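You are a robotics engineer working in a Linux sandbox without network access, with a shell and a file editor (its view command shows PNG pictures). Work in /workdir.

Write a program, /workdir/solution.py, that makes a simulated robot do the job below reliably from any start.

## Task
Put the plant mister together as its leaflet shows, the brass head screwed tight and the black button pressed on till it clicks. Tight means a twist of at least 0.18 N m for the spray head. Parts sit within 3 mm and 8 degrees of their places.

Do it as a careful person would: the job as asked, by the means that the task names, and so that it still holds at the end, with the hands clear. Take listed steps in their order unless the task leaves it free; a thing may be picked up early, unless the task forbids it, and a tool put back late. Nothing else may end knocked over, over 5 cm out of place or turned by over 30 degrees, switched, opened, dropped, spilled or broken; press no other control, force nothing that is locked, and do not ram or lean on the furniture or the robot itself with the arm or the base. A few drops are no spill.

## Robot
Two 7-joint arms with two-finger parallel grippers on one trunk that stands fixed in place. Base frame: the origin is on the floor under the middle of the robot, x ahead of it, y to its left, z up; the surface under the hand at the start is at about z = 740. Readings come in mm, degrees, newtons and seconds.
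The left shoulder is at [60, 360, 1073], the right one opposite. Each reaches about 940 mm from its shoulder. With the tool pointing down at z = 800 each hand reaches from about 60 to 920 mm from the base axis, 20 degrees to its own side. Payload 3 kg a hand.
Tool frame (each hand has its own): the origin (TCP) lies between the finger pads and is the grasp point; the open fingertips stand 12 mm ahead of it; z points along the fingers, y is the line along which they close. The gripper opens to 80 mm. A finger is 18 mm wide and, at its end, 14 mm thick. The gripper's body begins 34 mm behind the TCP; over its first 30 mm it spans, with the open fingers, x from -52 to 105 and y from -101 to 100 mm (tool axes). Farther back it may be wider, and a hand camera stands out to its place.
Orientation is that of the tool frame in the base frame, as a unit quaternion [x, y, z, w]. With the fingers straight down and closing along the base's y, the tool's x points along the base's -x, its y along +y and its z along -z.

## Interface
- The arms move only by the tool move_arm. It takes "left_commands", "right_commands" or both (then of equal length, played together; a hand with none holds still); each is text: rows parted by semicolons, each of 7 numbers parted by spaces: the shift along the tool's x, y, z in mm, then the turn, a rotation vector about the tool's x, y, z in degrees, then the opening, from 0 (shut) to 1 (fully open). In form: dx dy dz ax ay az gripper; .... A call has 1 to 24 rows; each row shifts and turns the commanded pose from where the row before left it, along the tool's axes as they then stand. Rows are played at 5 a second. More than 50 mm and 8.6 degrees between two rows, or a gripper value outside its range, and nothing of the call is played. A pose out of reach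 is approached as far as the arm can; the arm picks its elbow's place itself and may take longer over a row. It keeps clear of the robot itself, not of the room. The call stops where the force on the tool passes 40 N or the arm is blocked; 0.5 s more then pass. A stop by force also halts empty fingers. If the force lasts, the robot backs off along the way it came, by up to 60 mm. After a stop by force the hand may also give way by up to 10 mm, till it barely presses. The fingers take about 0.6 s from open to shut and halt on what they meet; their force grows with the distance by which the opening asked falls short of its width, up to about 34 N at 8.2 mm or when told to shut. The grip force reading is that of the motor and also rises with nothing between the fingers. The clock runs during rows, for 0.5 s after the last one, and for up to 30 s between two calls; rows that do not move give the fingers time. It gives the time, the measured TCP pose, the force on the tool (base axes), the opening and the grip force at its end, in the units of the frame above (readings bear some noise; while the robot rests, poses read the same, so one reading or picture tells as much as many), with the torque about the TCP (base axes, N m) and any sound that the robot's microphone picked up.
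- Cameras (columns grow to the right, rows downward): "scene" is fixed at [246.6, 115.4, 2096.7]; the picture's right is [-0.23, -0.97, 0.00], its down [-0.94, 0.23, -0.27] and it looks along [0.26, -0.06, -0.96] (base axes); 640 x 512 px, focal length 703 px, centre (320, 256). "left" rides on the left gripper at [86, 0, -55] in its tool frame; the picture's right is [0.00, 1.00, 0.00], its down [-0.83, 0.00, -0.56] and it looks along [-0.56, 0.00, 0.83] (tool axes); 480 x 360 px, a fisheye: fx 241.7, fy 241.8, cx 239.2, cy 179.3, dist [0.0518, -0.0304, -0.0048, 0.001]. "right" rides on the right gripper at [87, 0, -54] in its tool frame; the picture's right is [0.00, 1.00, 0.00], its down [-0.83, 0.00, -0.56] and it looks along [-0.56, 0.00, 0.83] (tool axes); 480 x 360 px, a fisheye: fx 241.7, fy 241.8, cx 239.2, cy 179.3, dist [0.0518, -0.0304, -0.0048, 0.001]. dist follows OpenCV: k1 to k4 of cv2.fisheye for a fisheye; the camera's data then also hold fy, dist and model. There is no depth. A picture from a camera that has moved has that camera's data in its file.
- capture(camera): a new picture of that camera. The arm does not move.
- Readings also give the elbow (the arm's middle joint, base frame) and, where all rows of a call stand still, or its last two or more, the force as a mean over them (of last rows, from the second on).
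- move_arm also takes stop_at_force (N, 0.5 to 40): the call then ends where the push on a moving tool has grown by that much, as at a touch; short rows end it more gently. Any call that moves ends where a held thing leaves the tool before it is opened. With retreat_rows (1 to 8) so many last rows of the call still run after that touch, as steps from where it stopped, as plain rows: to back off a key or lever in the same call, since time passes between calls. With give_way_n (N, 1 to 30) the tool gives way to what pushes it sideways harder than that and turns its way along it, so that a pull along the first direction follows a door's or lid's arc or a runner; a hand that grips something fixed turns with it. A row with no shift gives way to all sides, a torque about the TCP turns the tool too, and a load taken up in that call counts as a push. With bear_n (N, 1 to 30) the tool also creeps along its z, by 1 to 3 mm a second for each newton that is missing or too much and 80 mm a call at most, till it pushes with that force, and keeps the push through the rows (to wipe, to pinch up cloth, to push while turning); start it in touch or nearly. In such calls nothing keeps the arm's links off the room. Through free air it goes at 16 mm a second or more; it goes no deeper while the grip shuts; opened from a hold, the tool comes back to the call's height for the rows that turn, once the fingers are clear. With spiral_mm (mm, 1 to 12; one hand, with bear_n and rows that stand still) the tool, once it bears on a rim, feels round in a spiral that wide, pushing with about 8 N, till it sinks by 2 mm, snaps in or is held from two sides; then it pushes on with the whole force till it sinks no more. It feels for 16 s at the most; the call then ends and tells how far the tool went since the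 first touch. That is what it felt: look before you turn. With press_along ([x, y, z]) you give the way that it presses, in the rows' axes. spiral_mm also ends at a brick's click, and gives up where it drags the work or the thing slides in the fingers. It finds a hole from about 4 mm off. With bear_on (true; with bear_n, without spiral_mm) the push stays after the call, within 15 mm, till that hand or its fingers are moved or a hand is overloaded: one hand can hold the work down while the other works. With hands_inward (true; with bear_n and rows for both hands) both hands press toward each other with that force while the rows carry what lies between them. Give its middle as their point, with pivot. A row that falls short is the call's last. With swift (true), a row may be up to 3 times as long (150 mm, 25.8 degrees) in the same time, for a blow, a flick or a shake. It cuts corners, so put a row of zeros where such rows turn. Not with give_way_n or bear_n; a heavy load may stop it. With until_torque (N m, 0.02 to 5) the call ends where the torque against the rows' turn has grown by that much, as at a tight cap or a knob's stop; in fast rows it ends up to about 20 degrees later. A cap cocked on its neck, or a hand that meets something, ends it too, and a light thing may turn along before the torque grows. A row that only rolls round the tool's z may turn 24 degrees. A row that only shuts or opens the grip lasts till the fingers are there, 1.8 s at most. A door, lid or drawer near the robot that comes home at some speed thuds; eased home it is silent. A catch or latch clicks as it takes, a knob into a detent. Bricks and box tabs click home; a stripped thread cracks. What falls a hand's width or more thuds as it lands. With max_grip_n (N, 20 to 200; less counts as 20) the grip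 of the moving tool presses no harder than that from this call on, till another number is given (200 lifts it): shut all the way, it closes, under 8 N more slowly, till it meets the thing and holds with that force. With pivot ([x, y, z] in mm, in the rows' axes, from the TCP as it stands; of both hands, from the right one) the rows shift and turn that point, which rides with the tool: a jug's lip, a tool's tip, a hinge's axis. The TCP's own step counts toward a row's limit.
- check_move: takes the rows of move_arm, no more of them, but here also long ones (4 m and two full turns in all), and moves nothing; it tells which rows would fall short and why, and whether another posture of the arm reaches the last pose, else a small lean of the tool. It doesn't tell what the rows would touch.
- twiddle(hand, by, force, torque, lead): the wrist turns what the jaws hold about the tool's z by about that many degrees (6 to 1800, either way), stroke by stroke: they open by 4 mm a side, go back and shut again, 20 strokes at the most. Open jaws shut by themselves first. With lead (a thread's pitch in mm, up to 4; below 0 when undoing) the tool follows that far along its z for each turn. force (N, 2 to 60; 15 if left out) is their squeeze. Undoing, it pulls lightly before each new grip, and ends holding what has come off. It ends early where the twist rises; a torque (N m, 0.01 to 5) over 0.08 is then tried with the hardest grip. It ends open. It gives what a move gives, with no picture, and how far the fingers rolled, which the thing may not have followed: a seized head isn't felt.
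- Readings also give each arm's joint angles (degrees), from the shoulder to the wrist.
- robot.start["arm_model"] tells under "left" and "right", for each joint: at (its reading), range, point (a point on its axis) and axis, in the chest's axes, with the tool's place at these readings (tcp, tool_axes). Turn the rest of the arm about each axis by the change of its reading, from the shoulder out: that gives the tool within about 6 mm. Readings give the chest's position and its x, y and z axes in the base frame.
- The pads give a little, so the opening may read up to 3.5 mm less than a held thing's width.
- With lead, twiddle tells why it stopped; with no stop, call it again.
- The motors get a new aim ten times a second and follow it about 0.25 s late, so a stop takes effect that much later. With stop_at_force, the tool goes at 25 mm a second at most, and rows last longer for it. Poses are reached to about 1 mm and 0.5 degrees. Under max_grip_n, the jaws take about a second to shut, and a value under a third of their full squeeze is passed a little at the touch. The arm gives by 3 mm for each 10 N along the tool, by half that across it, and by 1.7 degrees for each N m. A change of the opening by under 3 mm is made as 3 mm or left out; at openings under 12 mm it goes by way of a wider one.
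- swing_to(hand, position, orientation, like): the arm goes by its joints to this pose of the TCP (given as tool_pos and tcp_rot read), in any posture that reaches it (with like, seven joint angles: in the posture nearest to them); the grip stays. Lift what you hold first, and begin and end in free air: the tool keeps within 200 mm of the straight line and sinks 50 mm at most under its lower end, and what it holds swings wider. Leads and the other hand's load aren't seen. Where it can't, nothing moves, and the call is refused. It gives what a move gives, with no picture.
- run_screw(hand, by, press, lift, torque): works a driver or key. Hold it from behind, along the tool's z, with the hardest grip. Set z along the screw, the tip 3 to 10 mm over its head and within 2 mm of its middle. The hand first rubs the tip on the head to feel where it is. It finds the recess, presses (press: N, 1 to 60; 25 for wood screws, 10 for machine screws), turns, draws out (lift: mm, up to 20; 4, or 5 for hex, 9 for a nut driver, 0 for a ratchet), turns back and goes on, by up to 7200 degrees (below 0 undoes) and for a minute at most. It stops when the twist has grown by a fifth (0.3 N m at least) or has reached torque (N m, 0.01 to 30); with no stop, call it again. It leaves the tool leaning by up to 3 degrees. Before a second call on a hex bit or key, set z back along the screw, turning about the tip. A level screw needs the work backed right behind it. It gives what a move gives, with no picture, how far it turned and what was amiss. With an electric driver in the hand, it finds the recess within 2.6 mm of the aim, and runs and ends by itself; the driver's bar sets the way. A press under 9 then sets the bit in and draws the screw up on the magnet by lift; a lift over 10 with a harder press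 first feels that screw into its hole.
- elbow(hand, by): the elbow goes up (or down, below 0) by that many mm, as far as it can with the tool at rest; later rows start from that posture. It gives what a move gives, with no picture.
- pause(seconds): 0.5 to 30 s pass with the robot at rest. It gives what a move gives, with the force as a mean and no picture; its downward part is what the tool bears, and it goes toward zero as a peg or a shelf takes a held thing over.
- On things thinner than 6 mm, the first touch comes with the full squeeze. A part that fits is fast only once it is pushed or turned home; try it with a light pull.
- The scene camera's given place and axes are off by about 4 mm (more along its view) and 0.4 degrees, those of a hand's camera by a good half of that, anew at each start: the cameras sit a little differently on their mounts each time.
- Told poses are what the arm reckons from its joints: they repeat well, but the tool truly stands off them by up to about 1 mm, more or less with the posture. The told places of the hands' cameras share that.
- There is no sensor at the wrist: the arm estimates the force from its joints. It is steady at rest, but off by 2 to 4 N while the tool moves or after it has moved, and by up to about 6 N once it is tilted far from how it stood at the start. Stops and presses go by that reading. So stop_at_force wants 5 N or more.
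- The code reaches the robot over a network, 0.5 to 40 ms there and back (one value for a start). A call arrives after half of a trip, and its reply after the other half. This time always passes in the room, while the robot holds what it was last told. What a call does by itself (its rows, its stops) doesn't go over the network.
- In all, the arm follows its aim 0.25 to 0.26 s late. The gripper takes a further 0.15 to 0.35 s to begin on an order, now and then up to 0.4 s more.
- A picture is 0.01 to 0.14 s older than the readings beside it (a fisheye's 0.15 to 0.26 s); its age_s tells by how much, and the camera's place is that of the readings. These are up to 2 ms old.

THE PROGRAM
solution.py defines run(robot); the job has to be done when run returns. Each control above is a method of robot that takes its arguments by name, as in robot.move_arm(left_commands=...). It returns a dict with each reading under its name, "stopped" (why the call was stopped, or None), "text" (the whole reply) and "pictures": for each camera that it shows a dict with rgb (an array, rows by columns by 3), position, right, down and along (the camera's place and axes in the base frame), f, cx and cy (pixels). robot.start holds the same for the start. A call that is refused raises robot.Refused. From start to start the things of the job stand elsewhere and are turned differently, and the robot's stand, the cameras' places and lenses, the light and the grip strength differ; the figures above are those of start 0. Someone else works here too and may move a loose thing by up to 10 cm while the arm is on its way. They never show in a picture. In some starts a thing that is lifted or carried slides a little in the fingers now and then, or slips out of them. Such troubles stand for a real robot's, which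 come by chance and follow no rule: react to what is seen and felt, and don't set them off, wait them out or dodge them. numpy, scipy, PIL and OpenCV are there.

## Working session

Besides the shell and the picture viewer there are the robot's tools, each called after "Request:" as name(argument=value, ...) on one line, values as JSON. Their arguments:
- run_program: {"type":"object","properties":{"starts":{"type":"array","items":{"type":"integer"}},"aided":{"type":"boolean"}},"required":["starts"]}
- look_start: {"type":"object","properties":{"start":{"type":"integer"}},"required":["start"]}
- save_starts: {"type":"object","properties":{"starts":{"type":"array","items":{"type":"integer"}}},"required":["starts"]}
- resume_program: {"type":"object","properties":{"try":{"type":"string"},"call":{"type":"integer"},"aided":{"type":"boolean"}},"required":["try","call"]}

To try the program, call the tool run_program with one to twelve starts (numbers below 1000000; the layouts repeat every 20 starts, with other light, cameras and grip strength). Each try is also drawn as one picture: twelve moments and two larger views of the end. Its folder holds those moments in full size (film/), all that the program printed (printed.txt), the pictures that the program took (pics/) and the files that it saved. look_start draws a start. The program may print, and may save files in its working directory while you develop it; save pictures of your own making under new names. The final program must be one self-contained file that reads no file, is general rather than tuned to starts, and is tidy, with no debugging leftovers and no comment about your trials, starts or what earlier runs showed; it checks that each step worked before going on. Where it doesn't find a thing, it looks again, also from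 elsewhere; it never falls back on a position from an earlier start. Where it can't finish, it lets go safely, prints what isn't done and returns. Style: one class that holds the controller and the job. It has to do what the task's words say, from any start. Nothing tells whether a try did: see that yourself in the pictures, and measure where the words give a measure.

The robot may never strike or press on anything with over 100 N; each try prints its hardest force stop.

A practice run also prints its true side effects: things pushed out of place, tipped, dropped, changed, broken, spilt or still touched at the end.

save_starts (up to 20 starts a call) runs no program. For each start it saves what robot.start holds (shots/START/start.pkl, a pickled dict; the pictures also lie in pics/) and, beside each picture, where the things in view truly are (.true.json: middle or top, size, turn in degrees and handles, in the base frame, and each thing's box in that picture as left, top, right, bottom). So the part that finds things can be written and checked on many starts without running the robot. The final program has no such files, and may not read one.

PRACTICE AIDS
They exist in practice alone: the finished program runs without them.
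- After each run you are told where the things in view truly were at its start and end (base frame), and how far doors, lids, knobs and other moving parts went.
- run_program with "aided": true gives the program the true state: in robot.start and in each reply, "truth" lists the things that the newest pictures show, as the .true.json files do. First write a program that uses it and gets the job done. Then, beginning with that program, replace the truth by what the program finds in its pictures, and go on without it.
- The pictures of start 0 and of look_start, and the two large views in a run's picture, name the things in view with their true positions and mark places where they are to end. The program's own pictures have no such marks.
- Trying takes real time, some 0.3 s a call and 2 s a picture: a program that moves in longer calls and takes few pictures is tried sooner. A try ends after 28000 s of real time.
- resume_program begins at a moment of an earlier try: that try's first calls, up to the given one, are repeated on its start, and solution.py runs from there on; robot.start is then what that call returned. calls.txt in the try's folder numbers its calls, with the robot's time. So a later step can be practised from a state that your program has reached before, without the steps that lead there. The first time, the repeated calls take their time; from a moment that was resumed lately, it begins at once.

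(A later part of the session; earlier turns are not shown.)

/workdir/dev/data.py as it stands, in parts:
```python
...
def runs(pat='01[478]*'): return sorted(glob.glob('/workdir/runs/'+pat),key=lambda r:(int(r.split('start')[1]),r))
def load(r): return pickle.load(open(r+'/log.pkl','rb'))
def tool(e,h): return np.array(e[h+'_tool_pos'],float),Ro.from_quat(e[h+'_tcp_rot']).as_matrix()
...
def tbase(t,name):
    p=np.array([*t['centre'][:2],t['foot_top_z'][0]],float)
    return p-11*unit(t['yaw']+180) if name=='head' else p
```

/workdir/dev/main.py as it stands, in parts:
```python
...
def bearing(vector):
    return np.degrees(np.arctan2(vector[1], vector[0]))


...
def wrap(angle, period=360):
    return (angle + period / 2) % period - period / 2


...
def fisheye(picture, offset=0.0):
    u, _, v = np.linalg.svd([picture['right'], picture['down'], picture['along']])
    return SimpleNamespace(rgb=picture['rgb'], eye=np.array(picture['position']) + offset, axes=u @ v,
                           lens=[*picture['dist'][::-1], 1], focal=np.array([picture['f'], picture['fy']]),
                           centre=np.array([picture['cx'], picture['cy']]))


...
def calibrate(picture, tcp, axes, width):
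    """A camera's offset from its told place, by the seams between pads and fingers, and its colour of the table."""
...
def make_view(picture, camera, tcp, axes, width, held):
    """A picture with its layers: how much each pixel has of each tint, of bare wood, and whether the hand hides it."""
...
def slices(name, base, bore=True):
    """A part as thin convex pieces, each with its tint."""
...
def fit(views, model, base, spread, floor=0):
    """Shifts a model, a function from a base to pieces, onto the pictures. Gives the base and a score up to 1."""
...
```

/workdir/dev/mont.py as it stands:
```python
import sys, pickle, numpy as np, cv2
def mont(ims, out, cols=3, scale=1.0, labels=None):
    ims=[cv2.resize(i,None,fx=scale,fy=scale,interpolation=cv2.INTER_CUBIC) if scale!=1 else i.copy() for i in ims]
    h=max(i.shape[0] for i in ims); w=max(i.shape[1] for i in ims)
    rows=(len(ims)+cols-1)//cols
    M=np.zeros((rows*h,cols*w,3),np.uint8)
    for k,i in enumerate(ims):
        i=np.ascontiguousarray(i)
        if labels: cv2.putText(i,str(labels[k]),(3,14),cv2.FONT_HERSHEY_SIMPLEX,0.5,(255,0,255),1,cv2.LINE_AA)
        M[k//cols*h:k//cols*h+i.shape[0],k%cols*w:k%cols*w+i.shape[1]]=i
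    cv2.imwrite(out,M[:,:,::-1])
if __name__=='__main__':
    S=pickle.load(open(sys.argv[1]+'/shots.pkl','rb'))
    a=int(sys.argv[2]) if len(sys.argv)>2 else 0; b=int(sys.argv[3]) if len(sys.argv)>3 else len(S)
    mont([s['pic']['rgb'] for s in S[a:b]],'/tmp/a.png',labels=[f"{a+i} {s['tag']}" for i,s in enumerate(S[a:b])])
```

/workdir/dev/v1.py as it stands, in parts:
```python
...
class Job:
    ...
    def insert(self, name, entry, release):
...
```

```bash
cd /workdir && cat dev/tail.py dev/lg.py dev/data.py dev/pics.py; cat runs/022_start0/dev.txt; cat runs/022_start8/dev.txt; ls runs
```

```text
import pickle, traceback
NAMES = dict(bottle='mister bottle', barrel='pump barrel', spring='pump spring', plunger='pump plunger', head='spray head', button='thumb button', holder='pump parts holder')
np.set_printoptions(precision=1, suppress=True, linewidth=200)

class Dev(Mister):
    def __init__(self, robot):
        self.log = []; self.truth = {}; self.lines = []
        super().__init__(robot)
        self.note(robot.start, 'start')
    def note(self, rep, kind):
        tr = {k: t for t in rep.get('truth') or [] for k, v in NAMES.items() if t['name'] == v}
        self.truth.update(tr)
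        tag = '/'.join(f.name for f in traceback.extract_stack() if f.filename.endswith('solution.py') and f.name not in ('run', 'note', 'call', 'attempt', 'play', '<module>'))
        self.log.append(dict(n=len(self.log), kind=kind, tag=tag, truth=tr, stopped=rep.get('stopped'), heard=rep.get('heard'), text=rep.get('text'), pictures=rep.get('pictures'),
                             held=self.held and dict(vars(self.held)), stack=dict(self.stack), at=dict(self.at), nozzle=self.nozzle, turned=self.turned,
                             **{k: v for k, v in self.readings.items() if k.startswith(('left_', 'right_', 'time'))}))
    def call(self, control, **a):
        rep = super().call(control, **a)
        self.note(rep, 'capture' if 'camera' in a else 'pause' if 'seconds' in a else 'swing' if 'like' in a else 'move')
        return rep
    def say(self, *a): self.lines.append(f'{len(self.log) - 1} ' + ' '.join(str(v) for v in a))
    def true(self, name):
        t = self.truth[name]; p = np.array([*t['centre'][:2], t['foot_top_z'][0]], float)
        return p - 11 * unit(t['yaw'] + 180) if name == 'head' else p
    def identify(self, views):
        m = super().identify(views)
        if self.truth: self.say('survey', m, {k: round(float(apart(v, self.true(k)))) for k, v in self.at.items() if k in self.truth}, 'nozzle', wrap(self.nozzle - self.truth['head']['yaw'] - 180))
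        return m
    def pick(self, hand, name):
        super().pick(hand, name)
        if self.truth: self.say('pick', hand, name, 'w', self.width(hand), 'inhand err', self.held.offset - self.axes(hand).T @ (self.true(name) - self.tcp(hand)))
    def lower(self, target, yaw):
        n = len(self.log); name, hand = self.held.name, self.held.hand
        if self.truth: self.say('aim', name, 'err', (tool_axes(yaw).T @ (target - self.true('bottle')))[:2], 'inhand err', self.held.offset - self.axes(hand).T @ (self.true(name) - self.tcp(hand)))
        super().lower(target, yaw)
        self.say('lowered', name, 'calls', len(self.log) - n, 'stops', sum(bool(e['stopped']) for e in self.log[n:]))
    def sits(self, views, name):
        r = super().sits(views, name)
        if self.truth and name not in ('bottle', 'spring'):
            base, score = fit_part(views, name, raised(self.at['bottle'], self.stack[name]), (12, 12, 0), self.top(name) + 1 if name in RACKED else 0)
            self.say('sits', name, r, round(score, 2), round(apart(base, self.at['bottle']), 1), 'true', self.true(name)[2] - TABLE, self.truth[name]['tilt'])
        return r
    def over_head(self, yaw):
        e = self.nozzle
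        super().over_head(yaw)
        if self.truth: self.say('over', round(self.turned), 'lag', round(wrap(self.nozzle - e)), 'nozzle err', round(wrap(self.nozzle - self.truth['head']['yaw'] - 180)), 'xy', self.axes('right').T @ (self.at['bottle'] - self.true('bottle')), 'h', self.true('head')[2] - TABLE, 'rel', (self.truth['head']['yaw'] - self.truth['bottle']['yaw']) % 360)
    def twist(self):
        n = len(self.log); r = super().twist()
        if self.truth:
            rel = [(e['truth']['head']['yaw'] - e['truth']['bottle']['yaw']) % 360 for e in self.log[n:] if 'head' in e['truth'] and 'bottle' in e['truth']]
            e = max(self.log[n:], key=lambda e: abs(e['right_moment'][2]))
            print('twist', r, 'head went', wrap(rel[0] - rel[-1]), 'M', e['right_moment'][2], 'grip', e['right_gripper_force'], 'h', self.true('head')[2] - TABLE)
        return r

def run(robot):
    job = Dev(robot)
    try:
        job.run()
    finally:
        pickle.dump(job.log, open('log.pkl', 'wb'))
        open('dev.txt', 'w').write('\n'.join(job.lines) + '\n')
import pickle,sys,numpy as np
from scipy.spatial.transform import Rotation as Ro
L=pickle.load(open('/workdir/runs/'+sys.argv[1]+'/log.pkl','rb'))
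a,b=int(sys.argv[2]),int(sys.argv[3]); parts=sys.argv[4].split(',') if len(sys.argv)>4 else []
for e in L[a:b]:
    if e['kind']=='pause': continue
    tag=e['tag'].split('/'); s=f"{e['n']} {'/'.join(tag[-3:])[-26:]}"
    for h in (sys.argv[5].split(',') if len(sys.argv)>5 else ('left','right')):
        R=Ro.from_quat(e[h+'_tcp_rot']).as_matrix(); yaw=np.degrees(np.arctan2(R[1,1],R[0,1]))-90
        s+=f" |{h[0]}{e[h+'_tool_pos']} y{yaw%360:.0f} w{e[h+'_width']} F{[round(v) for v in e[h+'_force']]} Mz{e[h+'_moment'][2]}"
    for p in parts:
        t=e['truth'].get(p)
        if t: s+=f" {p[:2]}{[int(v) for v in t['centre']]}y{t['yaw']:.0f}t{t['tilt']}"
    print(s.replace(', ',','),(e['stopped'] or '')[:90],e['heard'] or '')
import pickle,glob,os,sys,numpy as np,cv2
from scipy.spatial.transform import Rotation as Ro
sys.path.insert(0,'/workdir/dev')
from mont import mont
np.set_printoptions(precision=2,suppress=True,linewidth=200)
def runs(pat='01[478]*'): return sorted(glob.glob('/workdir/runs/'+pat),key=lambda r:(int(r.split('start')[1]),r))
def load(r): return pickle.load(open(r+'/log.pkl','rb'))
def tool(e,h): return np.array(e[h+'_tool_pos'],float),Ro.from_quat(e[h+'_tcp_rot']).as_matrix()
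def unit(a): return np.array([np.cos(np.radians(a)),np.sin(np.radians(a)),0])
def tbase(t,name):
    p=np.array([*t['centre'][:2],t['foot_top_z'][0]],float)
    return p-11*unit(t['yaw']+180) if name=='head' else p
import sys; sys.path.insert(0,'/workdir/dev')
from data import *
ims=[];lab=[]
for a in sys.argv[1:]:
    r,_,rng=a.partition(':'); L=load('/workdir/runs/'+r); lo,hi=(int(v) for v in rng.split('-')) if rng else (0,9999)
    for e in L[lo:hi+1]:
        if e['kind']=='capture':
            for k,p in e['pictures'].items(): ims.append(p['rgb']); lab.append(f"{r[9:]}:{e['n']} {k[0]} {e['tag'][-40:]}")
mont(ims[:12],'/tmp/a.png',cols=min(4,len(ims)),labels=lab); print(len(ims))
14 survey None {'bottle': 1, 'barrel': 1, 'spring': 2, 'plunger': 2, 'head': 1, 'button': 1} nozzle 1.0
27 pick left barrel w 18.3 inhand err [-1.2 -0.9 -0. ]
31 aim barrel err [ 1.2 -0.3] inhand err [-1.4  0.2 -0.8]
35 lowered barrel calls 4 stops 0
39 sits barrel True 0.59 0.2 true 10.0 0
50 pick left spring w 10.7 inhand err [ 1.2  1.  -0. ]
54 aim spring err [ 0.3 -0.1] inhand err [1.3 0.3 0.4]
57 lowered spring calls 3 stops 0
73 pick left plunger w 9.0 inhand err [ 0.8 -0.6 -0. ]
77 aim plunger err [-0.5 -0.6] inhand err [1.1 0.5 0.1]
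80 lowered plunger calls 3 stops 0
84 sits plunger True 1.0 0.7 true 110.0 0
98 pick right head w 36.2 inhand err [-0.6  0.1 -0. ]
102 aim head err [ 0.  -1.4] inhand err [-0.6 -0.1 -0.1]
105 lowered head calls 3 stops 0
109 sits head True 0.52 1.0 true 112.0 0
114 over 0 lag -1 nozzle err 1 xy [ 2.4 -2.7  0. ] h 112.0 rel 199.0
125 over 181 lag 2 nozzle err 1 xy [ 0.9 -3.  -0. ] h 111.0 rel 31.0
136 over 359 lag -2 nozzle err 0 xy [ 1.7 -2.5  0. ] h 110.0 rel 221.0
147 over 541 lag 2 nozzle err 0 xy [ 1.1 -2.7 -0. ] h 109.0 rel 56.0
158 over 719 lag -2 nozzle err -1 xy [ 1.6 -2.3  0. ] h 108.0 rel 252.0
169 over 901 lag 2 nozzle err 0 xy [ 2.2 -2.7  0. ] h 106.0 rel 81.0
180 over 1080 lag -2 nozzle err 0 xy [ 1.9 -2.5  0. ] h 105.0 rel 266.0
191 over 1261 lag 2 nozzle err 0 xy [ 2.2 -3.  -0. ] h 105.0 rel 196.0
199 over 1321 lag -1 nozzle err 1 xy [ 0.4 -2.8 -0. ] h 105.0 rel 195.0
216 over 1321 lag 0 nozzle err 0 xy [ 0.2 -3.2  0. ] h 105.0 rel 195.0
249 sits head True 0.62 0.5 true 105.0 0
249 survey None {'bottle': 1, 'button': 2} nozzle -1.0
254 over 940 lag 2 nozzle err 1 xy [ 0.6 -3.3  0. ] h 105.0 rel 190.0
265 over 1118 lag -6 nozzle err -4 xy [ 0.5 -2.8 -0. ] h 105.0 rel 190.0
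275 over 1293 lag 5 nozzle err 0 xy [ 0.5 -2.5 -0. ] h 105.0 rel 190.0
290 over 1288 lag -2 nozzle err -2 xy [ 0.1 -2.6 -0. ] h 105.0 rel 191.0
316 pick left button w 23.8 inhand err [-0.2  0.2  0. ]
320 aim button err [1.  0.3] inhand err [ 0.6 -0.2  0.3]
324 lowered button calls 4 stops 0
328 sits button True 0.95 1.2 true 164.0 0
14 survey None {'bottle': 1, 'barrel': 1, 'spring': 3, 'plunger': 1, 'head': 1, 'button': 1} nozzle 1.0
28 pick left barrel w 18.6 inhand err [-1.8 -0.7 -0. ]
32 aim barrel err [0.1 0.2] inhand err [-1.5 -1.  -0.3]
35 lowered barrel calls 3 stops 0
39 sits barrel True 0.66 0.4 true 10.0 0
51 pick left spring w 10.8 inhand err [ 0.6  0.3 -0. ]
55 aim spring err [ 0.5 -0. ] inhand err [ 1.  -0.2  0.5]
57 lowered spring calls 2 stops 0
73 pick left plunger w 9.0 inhand err [ 0.7  0.  -0. ]
77 aim plunger err [ 0.2 -0.2] inhand err [ 0.1  0.1 -0.1]
80 lowered plunger calls 3 stops 0
84 sits plunger True 0.99 0.8 true 110.0 0
95 pick left head w 36.3 inhand err [0.1 0.1 0. ]
99 aim head err [-0.7 -0.5] inhand err [ 0.7 -0.4 -0.4]
102 lowered head calls 3 stops 0
106 sits head True 0.63 1.1 true 112.0 0
115 over 0 lag 1 nozzle err 2 xy [ 1.8  1.1 -0. ] h 112.0 rel 79.0
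126 over 179 lag 0 nozzle err 1 xy [ 2.3  1.4 -0. ] h 111.0 rel 264.0
137 over 359 lag 0 nozzle err 0 xy [1.4 1.5 0. ] h 110.0 rel 93.0
148 over 539 lag 0 nozzle err 0 xy [1.5 1.7 0. ] h 109.0 rel 280.0
159 over 719 lag 0 nozzle err 0 xy [2.2 1.4 0. ] h 107.0 rel 104.0
170 over 899 lag 0 nozzle err 0 xy [ 2.3  1.5 -0. ] h 106.0 rel 288.0
181 over 1079 lag 0 nozzle err 0 xy [ 2.5  1.6 -0. ] h 105.0 rel 114.0
191 over 1236 lag 1 nozzle err 1 xy [ 1.4  1.2 -0. ] h 105.0 rel 75.0
208 over 1235 lag 0 nozzle err 0 xy [2.4 1.4 0. ] h 105.0 rel 76.0
236 pick left button w 23.7 inhand err [-0.  -0.3  0. ]
240 aim button err [0.7 0.2] inhand err [-0.   0.2 -0.6]
244 lowered button calls 4 stops 0
248 sits button True 0.87 1.4 true 164.0 0
002_start4
003_start0
004_start0
005_start0
006_start0
007_start0
008_start0
009_start0
010_start0
011_start0
012_start0
013_start0
014_start0
014_start2
015_start0
016_start0
017_start1
017_start3
017_start4
017_start5
017_start6
017_start7
018_start10
018_start11
018_start12
018_start13
018_start14
018_start15
018_start16
018_start17
018_start18
018_start19
018_start8
018_start9
019_start10
019_start14
019_start4
020_start5
021_start0
021_start8
022_start0
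022_start8
```

```bash
cd /workdir && ls runs/022_start0 runs/022_start0/film; python dev/pics.py 022_start0:110-220; python dev/lg.py 022_start0 208 232 head,bottle right
```

```text
runs/022_start0:
calls.txt
dev.txt
film
film.png
log.pkl
pics
printed.txt
solution.py

runs/022_start0/film:
00_0s.png
01_33s.png
02_57s.png
03_81s.png
04_104s.png
05_133s.png
06_156s.png
07_200s.png
08_251s.png
09_313s.png
10_391s.png
11_468s.png
11
208 hold_bottle/move/glide |r[379.3,-480.8,1050.1] y360 w59.7 F[0,0,-1] Mz0.05 he[596,-3,861]y137t0 bo[588,5,797]y-58t0  
209 hold_bottle/move/glide |r[379.6,-480.4,1050.2] y360 w59.7 F[0,0,0] Mz0.11 he[596,-3,861]y137t0 bo[588,5,797]y-58t0  
210 screw/hold_bottle/jaws |r[379.6,-480.5,1050.2] y360 w59.7 F[0,0,0] Mz0.11 he[599,-2,861]y138t0 bo[591,6,798]y-57t0  
211 travel/move/glide |r[592.4,5.3,1007.4] y113 w59.7 F[0,-1,-1] Mz0.04 he[599,-2,861]y138t0 bo[590,6,798]y-57t0  
212 travel/move/glide |r[589.6,7.1,1009.5] y113 w59.7 F[0,-1,-1] Mz0.01 he[599,-2,861]y138t0 bo[590,6,798]y-57t0  
213 travel/move/glide |r[590.2,7.0,930.5] y113 w59.7 F[-1,-1,0] Mz0.1 he[599,-2,861]y138t0 bo[590,6,798]y-57t0  
214 over_head/move/glide |r[590.0,6.8,929.8] y113 w59.7 F[0,0,0] Mz0.14 he[599,-2,861]y138t0 bo[590,6,798]y-57t0  
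216 over_head/over_head/look |r[589.9,6.8,929.7] y113 w59.7 F[0,0,0] Mz0.14 he[599,-2,861]y138t0 bo[590,6,798]y-57t0  
217 twist/move/glide |r[593.6,6.6,879.1] y113 w59.7 F[0,0,0] Mz0.19 he[599,-2,861]y138t0 bo[590,6,798]y-57t0  
218 screw/twist/twist |r[593.8,6.8,877.2] y113 w59.7 F[-2,0,4] Mz0.32 he[599,-2,861]y138t0 bo[590,6,798]y-57t0  
219 twist/twist/jaws |r[593.1,7.0,878.1] y113 w31.0 F[-6,-3,10] Mz0.15 he[602,0,861]y140t1 bo[592,6,798]y-55t1  
220 screw/twist/twist |r[593.2,8.5,879.2] y78 w30.2 F[-5,0,16] Mz0.42 he[601,-2,861]y134t1 bo[592,6,798]y-56t1  
221 twist/twist/jaws |r[592.1,7.7,879.8] y79 w60.0 F[1,0,-1] Mz-0.05 he[599,-3,861]y135t1 bo[590,5,798]y-55t1  
222 twist/twist/roll |r[594.5,7.8,877.2] y87 w60.0 F[0,0,12] Mz0.1 he[599,-3,861]y135t1 bo[590,5,798]y-55t1  
223 twist/leave_head/jaws |r[594.4,7.9,877.3] y87 w60.0 F[-1,0,12] Mz0.09 he[599,-3,861]y135t1 bo[590,5,798]y-55t1  
224 leave_head/move/glide |r[594.2,6.5,925.2] y87 w60.0 F[1,-1,-1] Mz0.04 he[599,-3,861]y135t1 bo[590,5,798]y-55t1  
225 travel/move/glide |r[593.1,6.6,1010.3] y87 w60.0 F[0,-1,-2] Mz0.09 he[599,-3,861]y135t1 bo[590,5,798]y-55t1  
226 travel/move/glide |r[382.0,-480.8,1049.0] y0 w60.0 F[0,0,-1] Mz0.25 he[599,-3,861]y135t1 bo[590,5,798]y-55t1  
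227 travel/move/glide |r[380.2,-479.8,1050.5] y0 w60.0 F[-1,-1,0] Mz0.13 he[599,-3,861]y135t1 bo[590,5,798]y-55t1  
228 screw/release_bottle/jaws |r[380.3,-479.9,1050.5] y0 w60.0 F[0,-1,0] Mz0.13 he[597,-3,861]y135t0 bo[589,5,797]y-55t0  
229 release_bottle/move/glide |r[380.4,-480.0,1050.4] y0 w60.0 F[-1,-1,0] Mz0.14 he[597,-3,861]y135t0 bo[589,5,797]y-55t0  
230 release_bottle/move/glide |r[380.4,-479.9,1050.4] y0 w60.0 F[0,0,0] Mz0.14 he[597,-3,861]y135t0 bo[589,5,797]y-55t0  
231 release_bottle/move/glide |r[380.4,-479.9,1050.4] y0 w60.0 F[-2,0,-1] Mz0.22 he[597,-3,861]y135t0 bo[589,5,797]y-55t0  
```

View /tmp/a.png

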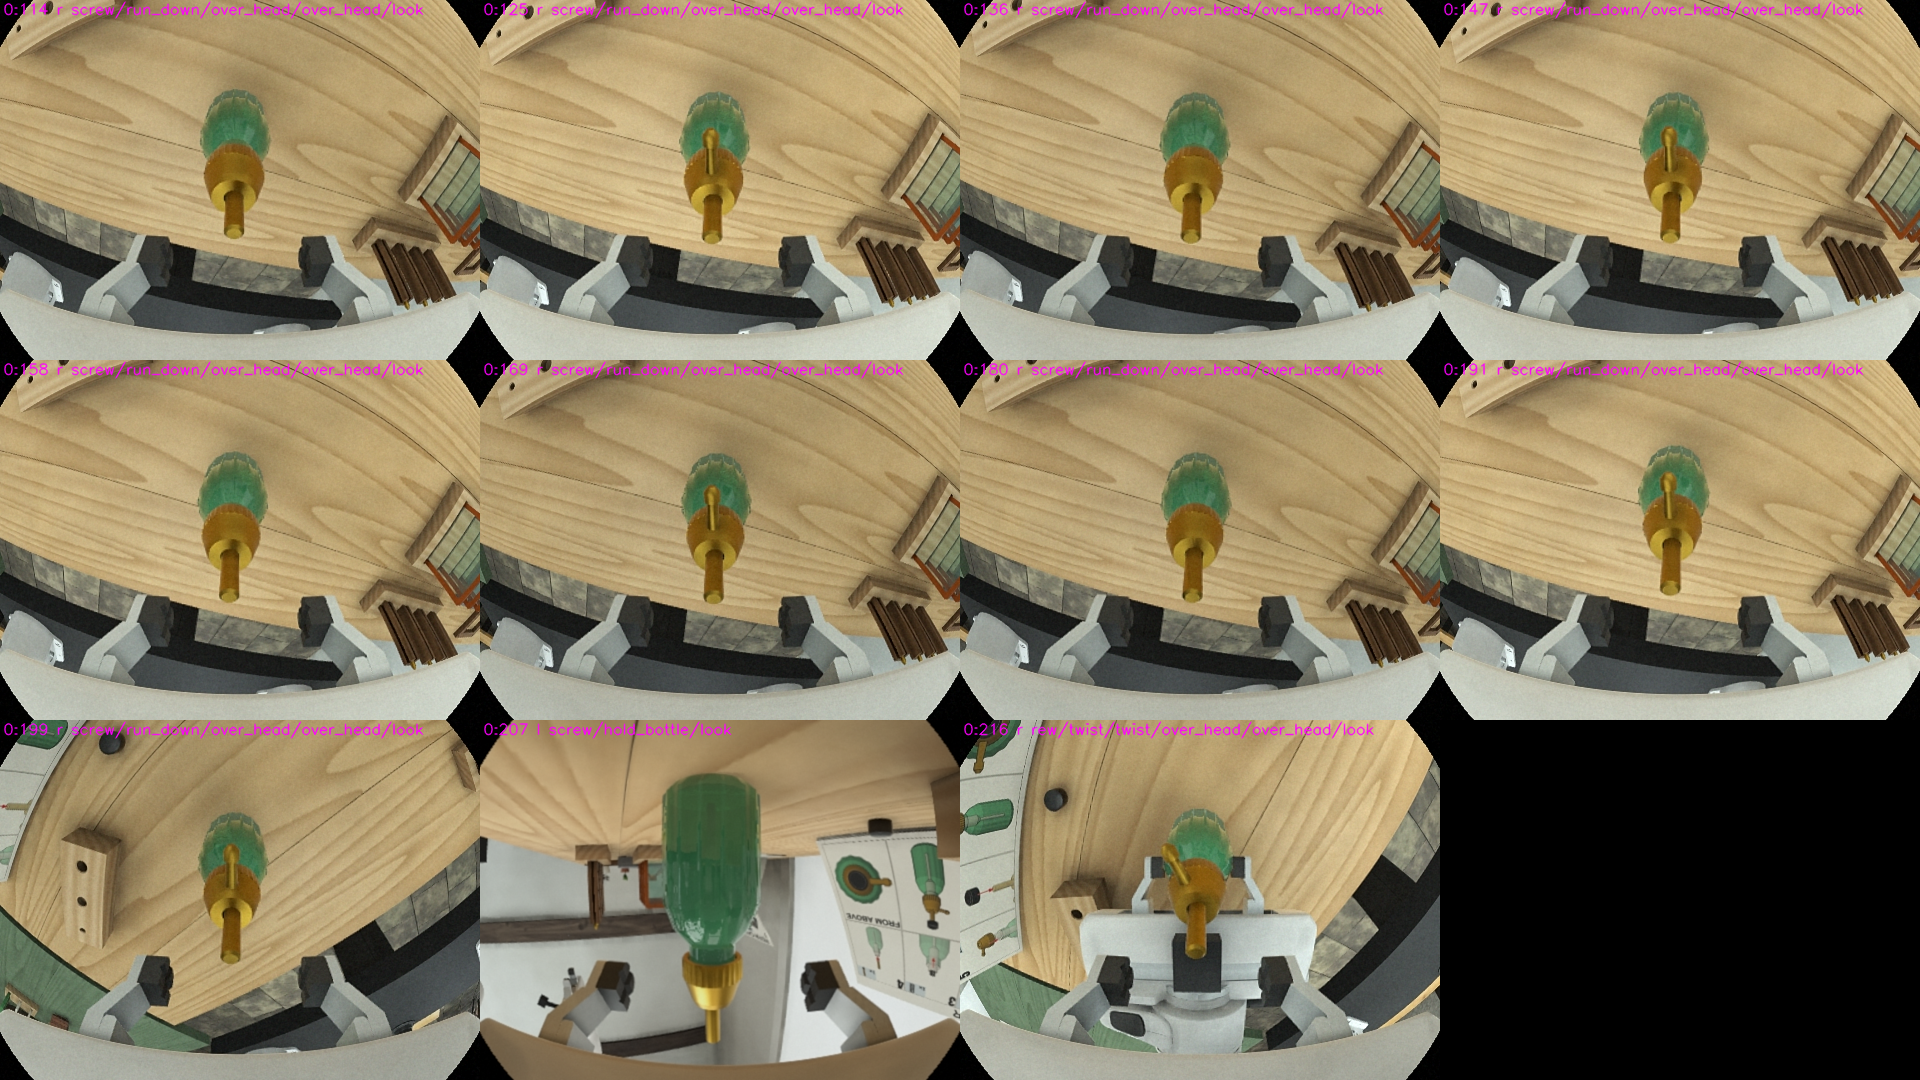

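```bash
cd /workdir && cat > dev/t5.py <<'E'
import sys; sys.path.insert(0,'/workdir/dev')
from data import *
import main as M
from types import SimpleNamespace
def cams(L):
    e=L[0]; return {h:M.calibrate(e['pictures'][h],*tool(e,h),e[h+'_width']) for h in ('left','right')}
def view(L,i,C):
    e=L[i]; h=list(e['pictures'])[0]; t,R=tool(e,h)
    held=M.slices(e['held']['name'],t+R@e['held']['offset']) if e.get('held') and e['held']['hand']==h else []
    return M.make_view(e['pictures'][h],C[h],t,R,e[h+'_width'],held),h,t,R
if __name__=='__main__':
  for r in sys.argv[1:]:
    L=load('/workdir/runs/'+r); C=cams(L); print(r,{h:c.offset for h,c in C.items()})
    for i,e in enumerate(L):
        if e['kind']=='capture' and 'over_head' in e['tag']:
            v,h,t,R=view(L,i,C); tb=tbase(e['truth']['bottle'],'bottle'); th=tbase(e['truth']['head'],'head'); tp=tbase(e['truth']['plunger'],'plunger')
            st=e['stack']; out=[]
            for names,floor in ((list(st),0),(['bottle'],0),(['plunger','head'],0),(['plunger'],146),(['head'],0)):
                model=lambda b:[p for n in names for p in M.slices(n,b+st[n]*M.UP,False)]
                b,s=M.fit([v],model,e['at']['bottle'],(6,6,0),floor); out.append(f"{(R.T@(b-tb))[:2]}{s:.2f}")
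            print(i,*out,'hd',(R.T@(th-tb))[:2],'pl',(R.T@(tp-tb))[:2])
E
python dev/t5.py 022_start0 022_start8
```

```text
022_start0 {'left': array([ 1.73,  0.14, -2.01]), 'right': array([ 0.29,  0.32, -6.77])}
114 [ 2.31 -2.71]0.72 [ 1.59 -3.35]0.42 [ 2.46 -2.59]0.88 [ 3.36 -2.28]0.83 [ 1.89 -3.  ]0.85 hd [ 0.56 -0.04] pl [0.95 0.32]
125 [ 0.84 -3.02]0.69 [ 0.05 -3.5 ]0.44 [ 1.08 -2.93]0.88 [ 1.87 -2.9 ]0.80 [ 0.6  -2.93]0.81 hd [-0.73 -0.37] pl [-0.47  0.15]
136 [ 1.72 -2.5 ]0.75 [ 0.72 -2.85]0.43 [ 1.57 -2.45]0.91 [ 2.51 -2.4 ]0.78 [ 1.02 -2.49]0.86 hd [-0.2   0.03] pl [ 0.51 -0.36]
147 [ 1.16 -2.68]0.67 [ 0.58 -3.08]0.42 [ 1.37 -2.62]0.84 [ 2.35 -2.82]0.80 [ 0.91 -2.52]0.79 hd [-0.62  1.05] pl [-0.07  0.43]
158 [ 1.41 -2.35]0.74 [ 0.87 -3.18]0.41 [ 1.39 -2.26]0.92 [ 1.97 -2.03]0.86 [ 1.13 -2.57]0.86 hd [0.66 0.61] pl [0.09 1.02]
169 [ 2.18 -2.68]0.70 [ 1.39 -2.94]0.43 [ 2.49 -2.69]0.88 [ 2.96 -2.78]0.85 [ 1.98 -2.68]0.81 hd [1.33 0.08] pl [0.65 0.1 ]
180 [ 1.96 -2.5 ]0.76 [ 1.24 -2.66]0.42 [ 1.87 -2.48]0.92 [ 2.77 -2.47]0.90 [ 1.58 -2.44]0.86 hd [0.72 0.38] pl [ 0.51 -0.36]
191 [ 2.2 -3. ]0.68 [ 1.38 -3.32]0.41 [ 2.2 -2.9]0.86 [ 2.45 -2.86]0.89 [ 1.98 -3.06]0.77 hd [0.22 0.33] pl [-0.5   0.37]
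199 [ 0.44 -2.77]0.69 [-0.18 -3.13]0.42 [ 0.49 -2.79]0.88 [ 0.79 -2.52]0.90 [ 0.09 -3.14]0.82 hd [0.25 0.87] pl [0.62 1.23]
216 [ 0.1  -3.23]0.67 [-0.94 -2.9 ]0.41 [ 0.96 -3.24]0.79 [ 1.62 -3.34]0.88 [ 0.16 -3.28]0.71 hd [ 0.8  -0.68] pl [ 1.19 -0.71]
254 [ 0.59 -3.23]0.64 [-0.61 -3.21]0.39 [ 0.8  -3.29]0.89 [ 0.95 -3.11]0.93 [ 0.49 -3.39]0.79 hd [ 0.51 -0.09] pl [ 0.2  -0.09]
265 [ 0.44 -2.79]0.75 [ 0.08 -2.71]0.42 [ 0.59 -2.82]0.95 [ 0.86 -2.78]0.91 [ 0.39 -2.85]0.85 hd [0.07 1.26] pl [-0.32  0.37]
275 [ 0.33 -2.49]0.69 [-0.49 -3.11]0.39 [ 0.45 -2.47]0.87 [ 0.62 -2.27]0.91 [-0.05 -2.76]0.80 hd [-0.39  0.03] pl [-0.98  0.71]
290 [ 0.12 -2.54]0.63 [-0.94 -2.46]0.32 [ 0.61 -2.47]0.84 [ 1.01 -2.93]0.85 [ 0.21 -2.63]0.69 hd [-0.82  0.62] pl [-0.66  0.63]
022_start8 {'left': array([ 0.8 ,  0.39, -0.14]), 'right': array([ 3.75, -0.24,  1.99])}
115 [1.82 1.04]0.73 [0.44 0.94]0.41 [1.86 1.02]0.91 [3.3  1.09]0.79 [1.65 0.99]0.85 hd [-0.52  0.28] pl [ 0.51 -0.62]
126 [2.29 1.37]0.63 [0.88 1.27]0.41 [2.99 1.47]0.81 [3.92 1.66]0.75 [2.32 1.31]0.77 hd [ 0.02 -0.12] pl [0.41 0.59]
137 [1.33 1.53]0.72 [-0.22  1.08]0.40 [1.42 1.57]0.91 [2.54 1.8 ]0.79 [1.06 1.26]0.86 hd [-0.35  0.29] pl [-0.04  0.49]
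148 [1.56 1.74]0.61 [-0.02  1.33]0.41 [2.31 1.82]0.81 [3.02 2.07]0.86 [1.6  1.44]0.76 hd [0.51 0.11] pl [0.9  0.63]
159 [2.08 1.35]0.72 [0.79 0.93]0.40 [2.18 1.46]0.92 [2.65 1.75]0.87 [2.04 1.09]0.86 hd [ 0.08 -0.36] pl [ 0.41 -0.17]
170 [2.26 1.45]0.65 [1.05 1.64]0.43 [2.57 1.46]0.87 [2.91 1.43]0.90 [2.22 1.41]0.78 hd [0.04 0.08] pl [-0.29 -0.12]
181 [2.37 1.6 ]0.71 [0.79 0.85]0.39 [2.62 1.68]0.91 [3.32 1.93]0.94 [2.25 1.3 ]0.86 hd [0.42 0.05] pl [0.74 0.22]
191 [1.53 1.22]0.66 [0.36 0.91]0.39 [1.62 1.23]0.89 [1.62 1.25]0.90 [1.59 1.23]0.79 hd [-0.07 -1.07] pl [-0.79 -0.85]
208 [2.44 1.45]0.67 [0.81 1.13]0.37 [2.58 1.49]0.83 [2.66 1.74]0.93 [2.54 1.34]0.73 hd [0.3  0.52] pl [-0.36  0.86]
```

```bash
cd /workdir && cat > dev/t6.py <<'E'
from t5 import *
for r in sys.argv[1:]:
    L=load('/workdir/runs/'+r); C=cams(L); print(r,{h:c.offset for h,c in C.items()})
    for i,e in enumerate(L):
        if e['kind']=='capture' and not e['held'] and 'right' in e['pictures']:
            h='right'; p=e['pictures'][h]; t,R=tool(e,h)
            try: off=M.calibrate(p,t,R,e[h+'_width']).offset
            except Exception as x: off=x
            print(i,e['tag'][-30:],e[h+'_width'],off,'told',R.T@(np.array(p['position'])-t),R.T@np.array(p['along']),R.T@np.array(p['right']))
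E
cd dev; python t6.py 022_start0 2>&1 | head -30
```

```text
022_start0 {'left': array([ 1.73,  0.14, -2.01]), 'right': array([ 0.29,  0.32, -6.77])}
11 survey/look 80.0 [ 0.66  0.47 -6.81] told [ 85.38   1.35 -53.91] [-0.56  0.    0.83] [ 0.  1. -0.]
14 survey/look 80.0 [-0.35  0.47 -6.8 ] told [ 86.37   1.58 -53.95] [-0.56 -0.    0.83] [-0.  1.  0.]
91 it_on/pick/pick/reach_for/look 62.1 [ 1.03  2.75 -6.71] told [ 85.08  -0.86 -54.22] [-0.56  0.    0.83] [-0.  1. -0.]
94 it_on/pick/pick/reach_for/look 62.1 [ 0.93  2.58 -6.91] told [ 85.17  -0.71 -53.94] [-0.56  0.    0.83] [0. 1. 0.]
109 fit_on/look 56.3 [ 0.77  0.6  -7.  ] told [ 85.11   1.17 -54.03] [-0.56  0.    0.83] [ 0.  1. -0.]
114 _down/over_head/over_head/look 60.3 [-1.73  3.24 -7.11] told [ 87.77  -1.36 -53.8 ] [-0.56  0.    0.83] [0. 1. 0.]
125 _down/over_head/over_head/look 60.3 [-1.48  2.86 -6.96] told [ 87.39  -0.94 -53.67] [-0.56 -0.    0.83] [-0.  1. -0.]
136 _down/over_head/over_head/look 60.0 [-2.12  2.93 -6.8 ] told [ 88.02  -0.98 -54.19] [-0.56 -0.    0.83] [0. 1. 0.]
147 _down/over_head/over_head/look 60.6 [-1.77  3.04 -6.88] told [ 87.74  -0.96 -54.06] [-0.56 -0.    0.83] [-0.  1.  0.]
158 _down/over_head/over_head/look 59.7 [-1.81  3.26 -6.55] told [ 87.66  -1.11 -54.06] [-0.56 -0.    0.83] [-0.  1.  0.]
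169 _down/over_head/over_head/look 60.0 [-1.95  2.99 -6.79] told [ 87.85  -0.82 -53.98] [-0.56 -0.    0.83] [-0.  1.  0.]
180 _down/over_head/over_head/look 60.0 [-2.09  2.98 -6.69] told [ 87.94  -1.02 -54.09] [-0.56 -0.    0.83] [0. 1. 0.]
191 _down/over_head/over_head/look 59.7 [-1.93  3.22 -6.87] told [ 87.56  -1.27 -54.21] [-0.56 -0.    0.83] [0. 1. 0.]
199 _down/over_head/over_head/look 59.7 [-0.57  3.63 -6.58] told [ 86.2   -1.79 -54.15] [-0.56  0.    0.83] [ 0.  1. -0.]
216 twist/over_head/over_head/look 59.7 [ 0.18  3.32 -6.87] told [ 85.52  -1.42 -53.79] [-0.56  0.    0.83] [0. 1. 0.]
246 survey/look 80.0 [ 0.62  0.34 -6.56] told [ 85.52   1.42 -54.03] [-0.56  0.    0.83] [ 0.  1. -0.]
249 survey/look 80.0 [-0.02  0.27 -6.6 ] told [ 86.13   1.75 -54.09] [-0.56 -0.    0.83] [-0.  1. -0.]
254 _down/over_head/over_head/look 60.0 [-0.24  3.54 -6.89] told [ 86.14  -1.55 -53.94] [-0.56 -0.    0.83] [-0.  1. -0.]
265 _down/over_head/over_head/look 59.7 [-0.51  3.56 -6.34] told [ 86.2   -1.53 -54.36] [-0.56 -0.    0.83] [-0.  1.  0.]
275 _down/over_head/over_head/look 59.4 [-0.47  3.58 -6.61] told [ 86.22  -1.55 -54.16] [-0.56 -0.    0.83] [0. 1. 0.]
290 twist/over_head/over_head/look 59.4 [ 0.09  3.74 -7.  ] told [ 85.53  -1.69 -53.92] [-0.56 -0.    0.83] [0. 1. 0.]
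```

```bash
cd /workdir && cat > dev/t7.py <<'E'
from t5 import *
np.set_printoptions(precision=2,suppress=True,linewidth=200)
for r in sys.argv[1:]:
    L=load('/workdir/runs/'+r); C=cams(L); print(r)
    for h in ('left','right'):
        P=[];A=[];Rs=[]
        for i,e in enumerate(L):
            if e['pictures'] and h in e['pictures']:
                p=e['pictures'][h]; t,R=tool(e,h); ax=M.fisheye(p).axes
                P.append(R.T@(np.array(p['position'])-t)); A.append(ax@R); Rs.append(R)
        # position = m + R^T b
        X=np.vstack([np.hstack([np.eye(3),R.T]) for R in Rs]); s,*_=np.linalg.lstsq(X,np.concatenate(P),rcond=1e-3)
        print(h,'m',s[:3],'b',s[3:],'res',np.std(X@s-np.concatenate(P)).round(2),'raw sd',np.std(P,0), 'cal mount',P[0]+C[h].offset)
        rv=[np.degrees(Ro.from_matrix(A[0].T@a).as_rotvec()) for a in A]
        s,*_=np.linalg.lstsq(X,np.concatenate(rv),rcond=1e-3)
        print('   rot m',s[:3],'b',s[3:],'res',np.std(X@s-np.concatenate(rv)).round(2),'raw sd',np.std(rv,0),'along',A[0][2].round(4),'right',A[0][0].round(4), [ '%.4f'%v for v in A[0][2]])
    print(L[0]['pictures']['left']['along'],L[0]['pictures']['left']['position'])
E
cd dev; python t7.py 022_start0 022_start8 018_start12 018_start15 017_start3
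```

```text
022_start0
left m [ 85.5    0.19 -54.74] b [0.04 0.62 0.85] res 0.15 raw sd [0.21 0.2  0.14] cal mount [ 87.13   1.04 -57.61]
   rot m [-0.1   0.11 -0.15] b [-0.13 -0.09 -0.11] res 0.04 raw sd [0.04 0.05 0.05] along [-0.56  0.    0.83] right [ 0.  1. -0.] ['-0.5621', '0.0010', '0.8270']
right m [ 86.54   0.03 -53.31] b [0.82 1.47 0.68] res 0.16 raw sd [1.02 1.27 0.16] cal mount [ 86.1    1.92 -60.6 ]
   rot m [-0.04 -0.08  0.04] b [-0.03 -0.    0.03] res 0.05 raw sd [0.05 0.05 0.05] along [-0.56  0.    0.83] right [-0.  1. -0.] ['-0.5633', '0.0004', '0.8262']
[ 0.56  0.   -0.83] [ 391.8  246.4 1099.7]
022_start8
left m [ 85.61   0.01 -54.63] b [ 0.54 -0.52  0.81] res 0.14 raw sd [0.21 0.3  0.28] cal mount [ 85.9   -0.21 -55.64]
   rot m [-0.06 -0.   -0.1 ] b [-0.07  0.01 -0.06] res 0.04 raw sd [0.03 0.04 0.05] along [-0.56  0.    0.83] right [ 0.  1. -0.] ['-0.5622', '0.0021', '0.8270']
right m [ 85.61   0.09 -54.59] b [ 0.76 -1.27  0.02] res 0.14 raw sd [0.95 0.76 0.14] cal mount [ 88.55  -1.44 -52.91]
   rot m [-0.04  0.01 -0.06] b [-0.06  0.01 -0.01] res 0.05 raw sd [0.06 0.05 0.05] along [-0.56  0.    0.83] right [ 0.  1. -0.] ['-0.5622', '0.0017', '0.8270']
[ 0.56  0.   -0.83] [ 486.6  256.3 1111.5]
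018_start12
left m [ 85.61  -0.09 -54.63] b [ 0.08 -0.68  0.76] res 0.15 raw sd [0.27 0.22 0.21] cal mount [ 85.96   2.12 -51.88]
   rot m [-0.    0.11  0.08] b [-0.02 -0.11  0.07] res 0.04 raw sd [0.05 0.04 0.05] along [-0.56 -0.    0.83] right [-0.  1.  0.] ['-0.5617', '-0.0013', '0.8274']
right m [ 85.65   0.02 -54.34] b [-0.08 -1.51  0.23] res 0.13 raw sd [0.83 1.25 0.15] cal mount [ 87.05   0.95 -54.14]
   rot m [-0.03  0.04  0.73] b [ 0.02 -0.04  0.71] res 0.04 raw sd [0.05 0.06 0.03] along [-0.56 -0.    0.83] right [-0.  1. -0.] ['-0.5618', '-0.0010', '0.8273']
[ 0.56 -0.   -0.83] [ 400.3  256.7 1120.6]
018_start15
left m [ 86.1   -0.17 -55.5 ] b [1.29 0.07 0.15] res 0.06 raw sd [0.04 0.15 0.16] cal mount [ 88.4   -2.26 -55.4 ]
   rot m [-0.06 -0.05 -0.1 ] b [-0.08  0.03 -0.1 ] res 0.03 raw sd [0.02 0.01 0.04] along [-0.56  0.    0.83] right [0. 1. 0.] ['-0.5625', '0.0006', '0.8268']
right m [ 85.48   0.04 -54.49] b [ 1.64 -0.31  0.1 ] res 0.17 raw sd [0.23 0.38 0.23] cal mount [ 84.9    2.02 -56.92]
   rot m [ 0.04  0.01 -0.25] b [ 0.06 -0.   -0.23] res 0.04 raw sd [0.04 0.05 0.04] along [-0.56  0.    0.83] right [ 0.  1. -0.] ['-0.5624', '0.0011', '0.8269']
[ 0.56  0.   -0.83] [ 495.3  190.2 1139.8]
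017_start3
left m [ 85.62  -0.15 -54.44] b [-0.54 -0.3   0.98] res 0.18 raw sd [0.35 0.23 0.23] cal mount [ 83.63  -3.09 -54.42]
   rot m [-0.   -0.15  0.13] b [-0.03  0.13  0.14] res 0.04 raw sd [0.06 0.04 0.04] along [-0.56 -0.    0.83] right [-0.  1.  0.] ['-0.5634', '-0.0010', '0.8262']
right m [ 85.6    0.03 -53.21] b [-1.27 -0.77  1.32] res 0.17 raw sd [1.28 0.76 0.17] cal mount [ 86.75   0.51 -54.36]
   rot m [-0.01  0.   -0.23] b [-0.03  0.02 -0.21] res 0.04 raw sd [0.04 0.05 0.05] along [-0.56 -0.    0.83] right [-0.  1. -0.] ['-0.5628', '-0.0006', '0.8266']
[ 0.56 -0.   -0.83] [ 528.8  295.6 1130. ]
```

```bash
cd /workdir && cat > dev/t8.py <<'E'
from t5 import *
for r in runs('0[12]*'):
    if not os.path.exists(r+'/log.pkl'): continue
    L=load(r)
    for i,e in enumerate(L):
        t=e.get('text') or ''
        if e['kind']=='move' and i>3 and 50<e['left_width']<59 and e['left_tool_pos'][2]<830 and 25<e['right_width']<36 and 25<L[i-1]['right_width']<36 and L[i+1]['right_width']>40:
            def rel(x): 
                return (x['truth']['head']['yaw']-x['truth']['bottle']['yaw'])%360 if 'head' in x['truth'] and 'bottle' in x['truth'] else -1
            yaw=lambda x:M.bearing(tool(x,'right')[1][:,1])
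            print(r[14:],i,'g',round(e['right_gripper_force']),'L',[x['left_moment'][2] for x in L[i-4:i+4]],'R',[x['right_moment'][2] for x in L[i-2:i+2]],'roll',round(M.wrap(yaw(L[i-1])-yaw(e))),'rel',[round(M.wrap(rel(L[i-2])-rel(x))) for x in L[i-1:i+2]],'T' if e['stopped'] else '')
E
cd dev; python t8.py; python - <<'E'
from data import *
L=load('/workdir/runs/022_start0'); print(L[220]['text']); print(L[113]['text']); print(L[115-2]['kind'])
E
```

```text
014_start0 161 g 34 L [-0.3, -0.31, -0.32, -0.2, -0.11, -0.1, -0.1, -0.1] R [0.1, -0.03, 0.05, 0.04] roll 1 rel [0, 1, 0] T
022_start0 220 g 34 L [-0.26, -0.29, -0.26, -0.18, -0.48, -0.2, -0.15, -0.17] R [0.32, 0.15, 0.42, -0.05] roll 35 rel [0, 5, 5] 
022_start0 294 g 34 L [-0.39, -0.39, -0.38, -0.23, -0.24, -0.17, -0.17, -0.18] R [0.23, -0.07, 0.01, 0.09] roll 10 rel [1, 1, 1] T
017_start1 155 g 43 L [0.22, 0.2, 0.21, 0.24, -0.36, 0.05, 0.04, 0.05] R [-0.02, -0.05, 0.34, -0.17] roll 20 rel [0, 9, 9] 
017_start3 155 g 44 L [0.23, 0.23, 0.23, 0.18, -0.29, 0.12, 0.11, 0.14] R [0.06, 0.06, 0.55, 0.03] roll 20 rel [0, 7, 7] 
017_start4 186 g 38 L [0.22, 0.2, 0.21, 0.22, -0.17, 0.22, 0.23, 0.22] R [0.05, 0.07, 0.47, 0.17] roll 21 rel [0, 6, 5] 
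017_start5 156 g 40 L [-0.21, -0.23, -0.16, -0.21, -0.7, -0.24, -0.23, -0.23] R [-0.09, -0.1, 0.32, -0.02] roll 20 rel [0, 8, 8] 
017_start6 153 g 21 L [-0.14, -0.17, -0.18, -0.2, -0.25, -0.09, -0.01, -0.13] R [0.15, -0.02, 0.18, 0.05] roll 21 rel [0, 3, 2] 
018_start8 156 g 37 L [-0.07, -0.07, -0.05, -0.13, -0.54, -0.12, -0.09, -0.12] R [0.07, 0.05, 0.4, -0.02] roll 35 rel [0, 4, 4] 
018_start8 197 g 33 L [-0.07, -0.03, -0.05, -0.15, -0.15, 0.17, 0.19, 0.19] R [0.07, 0.08, 0.24, -0.1] roll 36 rel [0, 0, 1] 
018_start8 222 g 33 L [0.1, 0.11, 0.12, 0.01, -0.25, 0.13, 0.13, 0.21] R [0.04, 0.02, 0.34, 0.01] roll 36 rel [0, 0, 0] 
022_start8 212 g 37 L [0.01, 0.03, 0.05, 0.12, -0.09, 0.04, 0.02, 0.03] R [0.04, -0.14, 0.0, 0.01] roll 15 rel [0, 6, 6] T
018_start9 176 g 34 L [0.0, -0.03, 0.0, -0.05, -0.3, 0.06, 0.04, 0.06] R [0.14, 0.18, 0.44, 0.04] roll 35 rel [0, 6, 7] 
018_start9 218 g 33 L [0.07, 0.04, 0.03, -0.05, -0.37, 0.03, 0.02, 0.03] R [-0.02, 0.04, 0.51, 0.09] roll 35 rel [0, 1, 2] 
018_start9 259 g 33 L [-0.04, -0.04, -0.01, -0.1, -0.31, 0.01, 0.05, 0.06] R [0.13, 0.26, 0.44, 0.08] roll 35 rel [0, 1, 2] 
018_start10 177 g 29 L [-0.03, -0.03, 0.0, -0.23, -0.27, 0.09, 0.01, 0.1] R [-0.1, 0.05, 0.26, -0.11] roll 35 rel [-1, 6, 6] 
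018_start10 217 g 31 L [-0.02, -0.02, -0.02, 0.01, -0.29, 0.04, 0.09, 0.13] R [-0.06, 0.07, 0.2, -0.23] roll 35 rel [0, 1, 1] 
018_start10 257 g 33 L [-0.01, 0.01, -0.01, -0.05, -0.39, 0.0, -0.06, -0.02] R [-0.07, -0.14, 0.25, -0.09] roll 35 rel [0, 1, 1] 
time: 303.2
left_tool_pos: [589.0, 14.5, 812.3]
left_tcp_rot: [0.472, 0.716, -0.282, 0.429]
left_force: [9.8, 0.7, -0.5]
left_moment: [-0.13, 0.3, -0.48]
left_width: 56.3
left_gripper_force: 32.5
left_joint angles: [24.4, 34.7, 3.2, 118.4, 125.0, 41.9, -156.5]
left_elbow: [284.1, 254.1, 1286.1]
right_tool_pos: [593.2, 8.5, 879.2]
right_tcp_rot: [-0.63, 0.777, 0.001, 0.004]
right_force: [-5.3, -0.5, 15.8]
right_moment: [-0.12, 0.02, 0.42]
right_width: 30.2
right_gripper_force: 33.6
right_joint angles: [39.1, 30.7, -4.9, 105.1, 3.7, 43.9, -45.9]
right_elbow: [244.1, -218.9, 1302.9]
right joints allow a turn about the tool's z of: [30.0, -90.0]
chest position: [-0.3, -0.0, 1073.1]
chest axes: [[1.0, 0.0, 0.0003], [0.0, 1.0, 0.0], [-0.0003, 0.0, 1.0]]
time: 141.6
left_tool_pos: [381.1, 479.0, 1049.6]
left_tcp_rot: [0.002, 1.0, 0.0, -0.001]
left_force: [0.8, -2.8, -1.3]
left_mean force: [0.83, -2.76, -1.34]
left_moment: [0.3, 0.26, 0.15]
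left_width: 29.0
left_gripper_force: 0.1
left_joint angles: [-0.6, -37.9, -18.8, 155.7, -13.1, 61.4, -9.6]
left_elbow: [-73.0, 385.0, 1370.0]
right_tool_pos: [593.0, -37.5, 930.4]
right_tcp_rot: [0.986, 0.164, 0.0, 0.0]
right_force: [0.0, -0.1, 0.1]
right_mean force: [0.12, -0.35, 0.05]
right_moment: [0.06, 0.07, 0.25]
right_width: 60.3
right_gripper_force: 0.1
right_joint angles: [13.4, 23.3, 19.1, 110.0, -10.1, 48.3, -161.2]
right_elbow: [244.9, -287.9, 1331.9]
chest position: [-0.0, -0.0, 1073.1]
chest axes: [[1.0, 0.0, 0.0], [0.0, 1.0, 0.0], [0.0, 0.0, 1.0]]
pause
```

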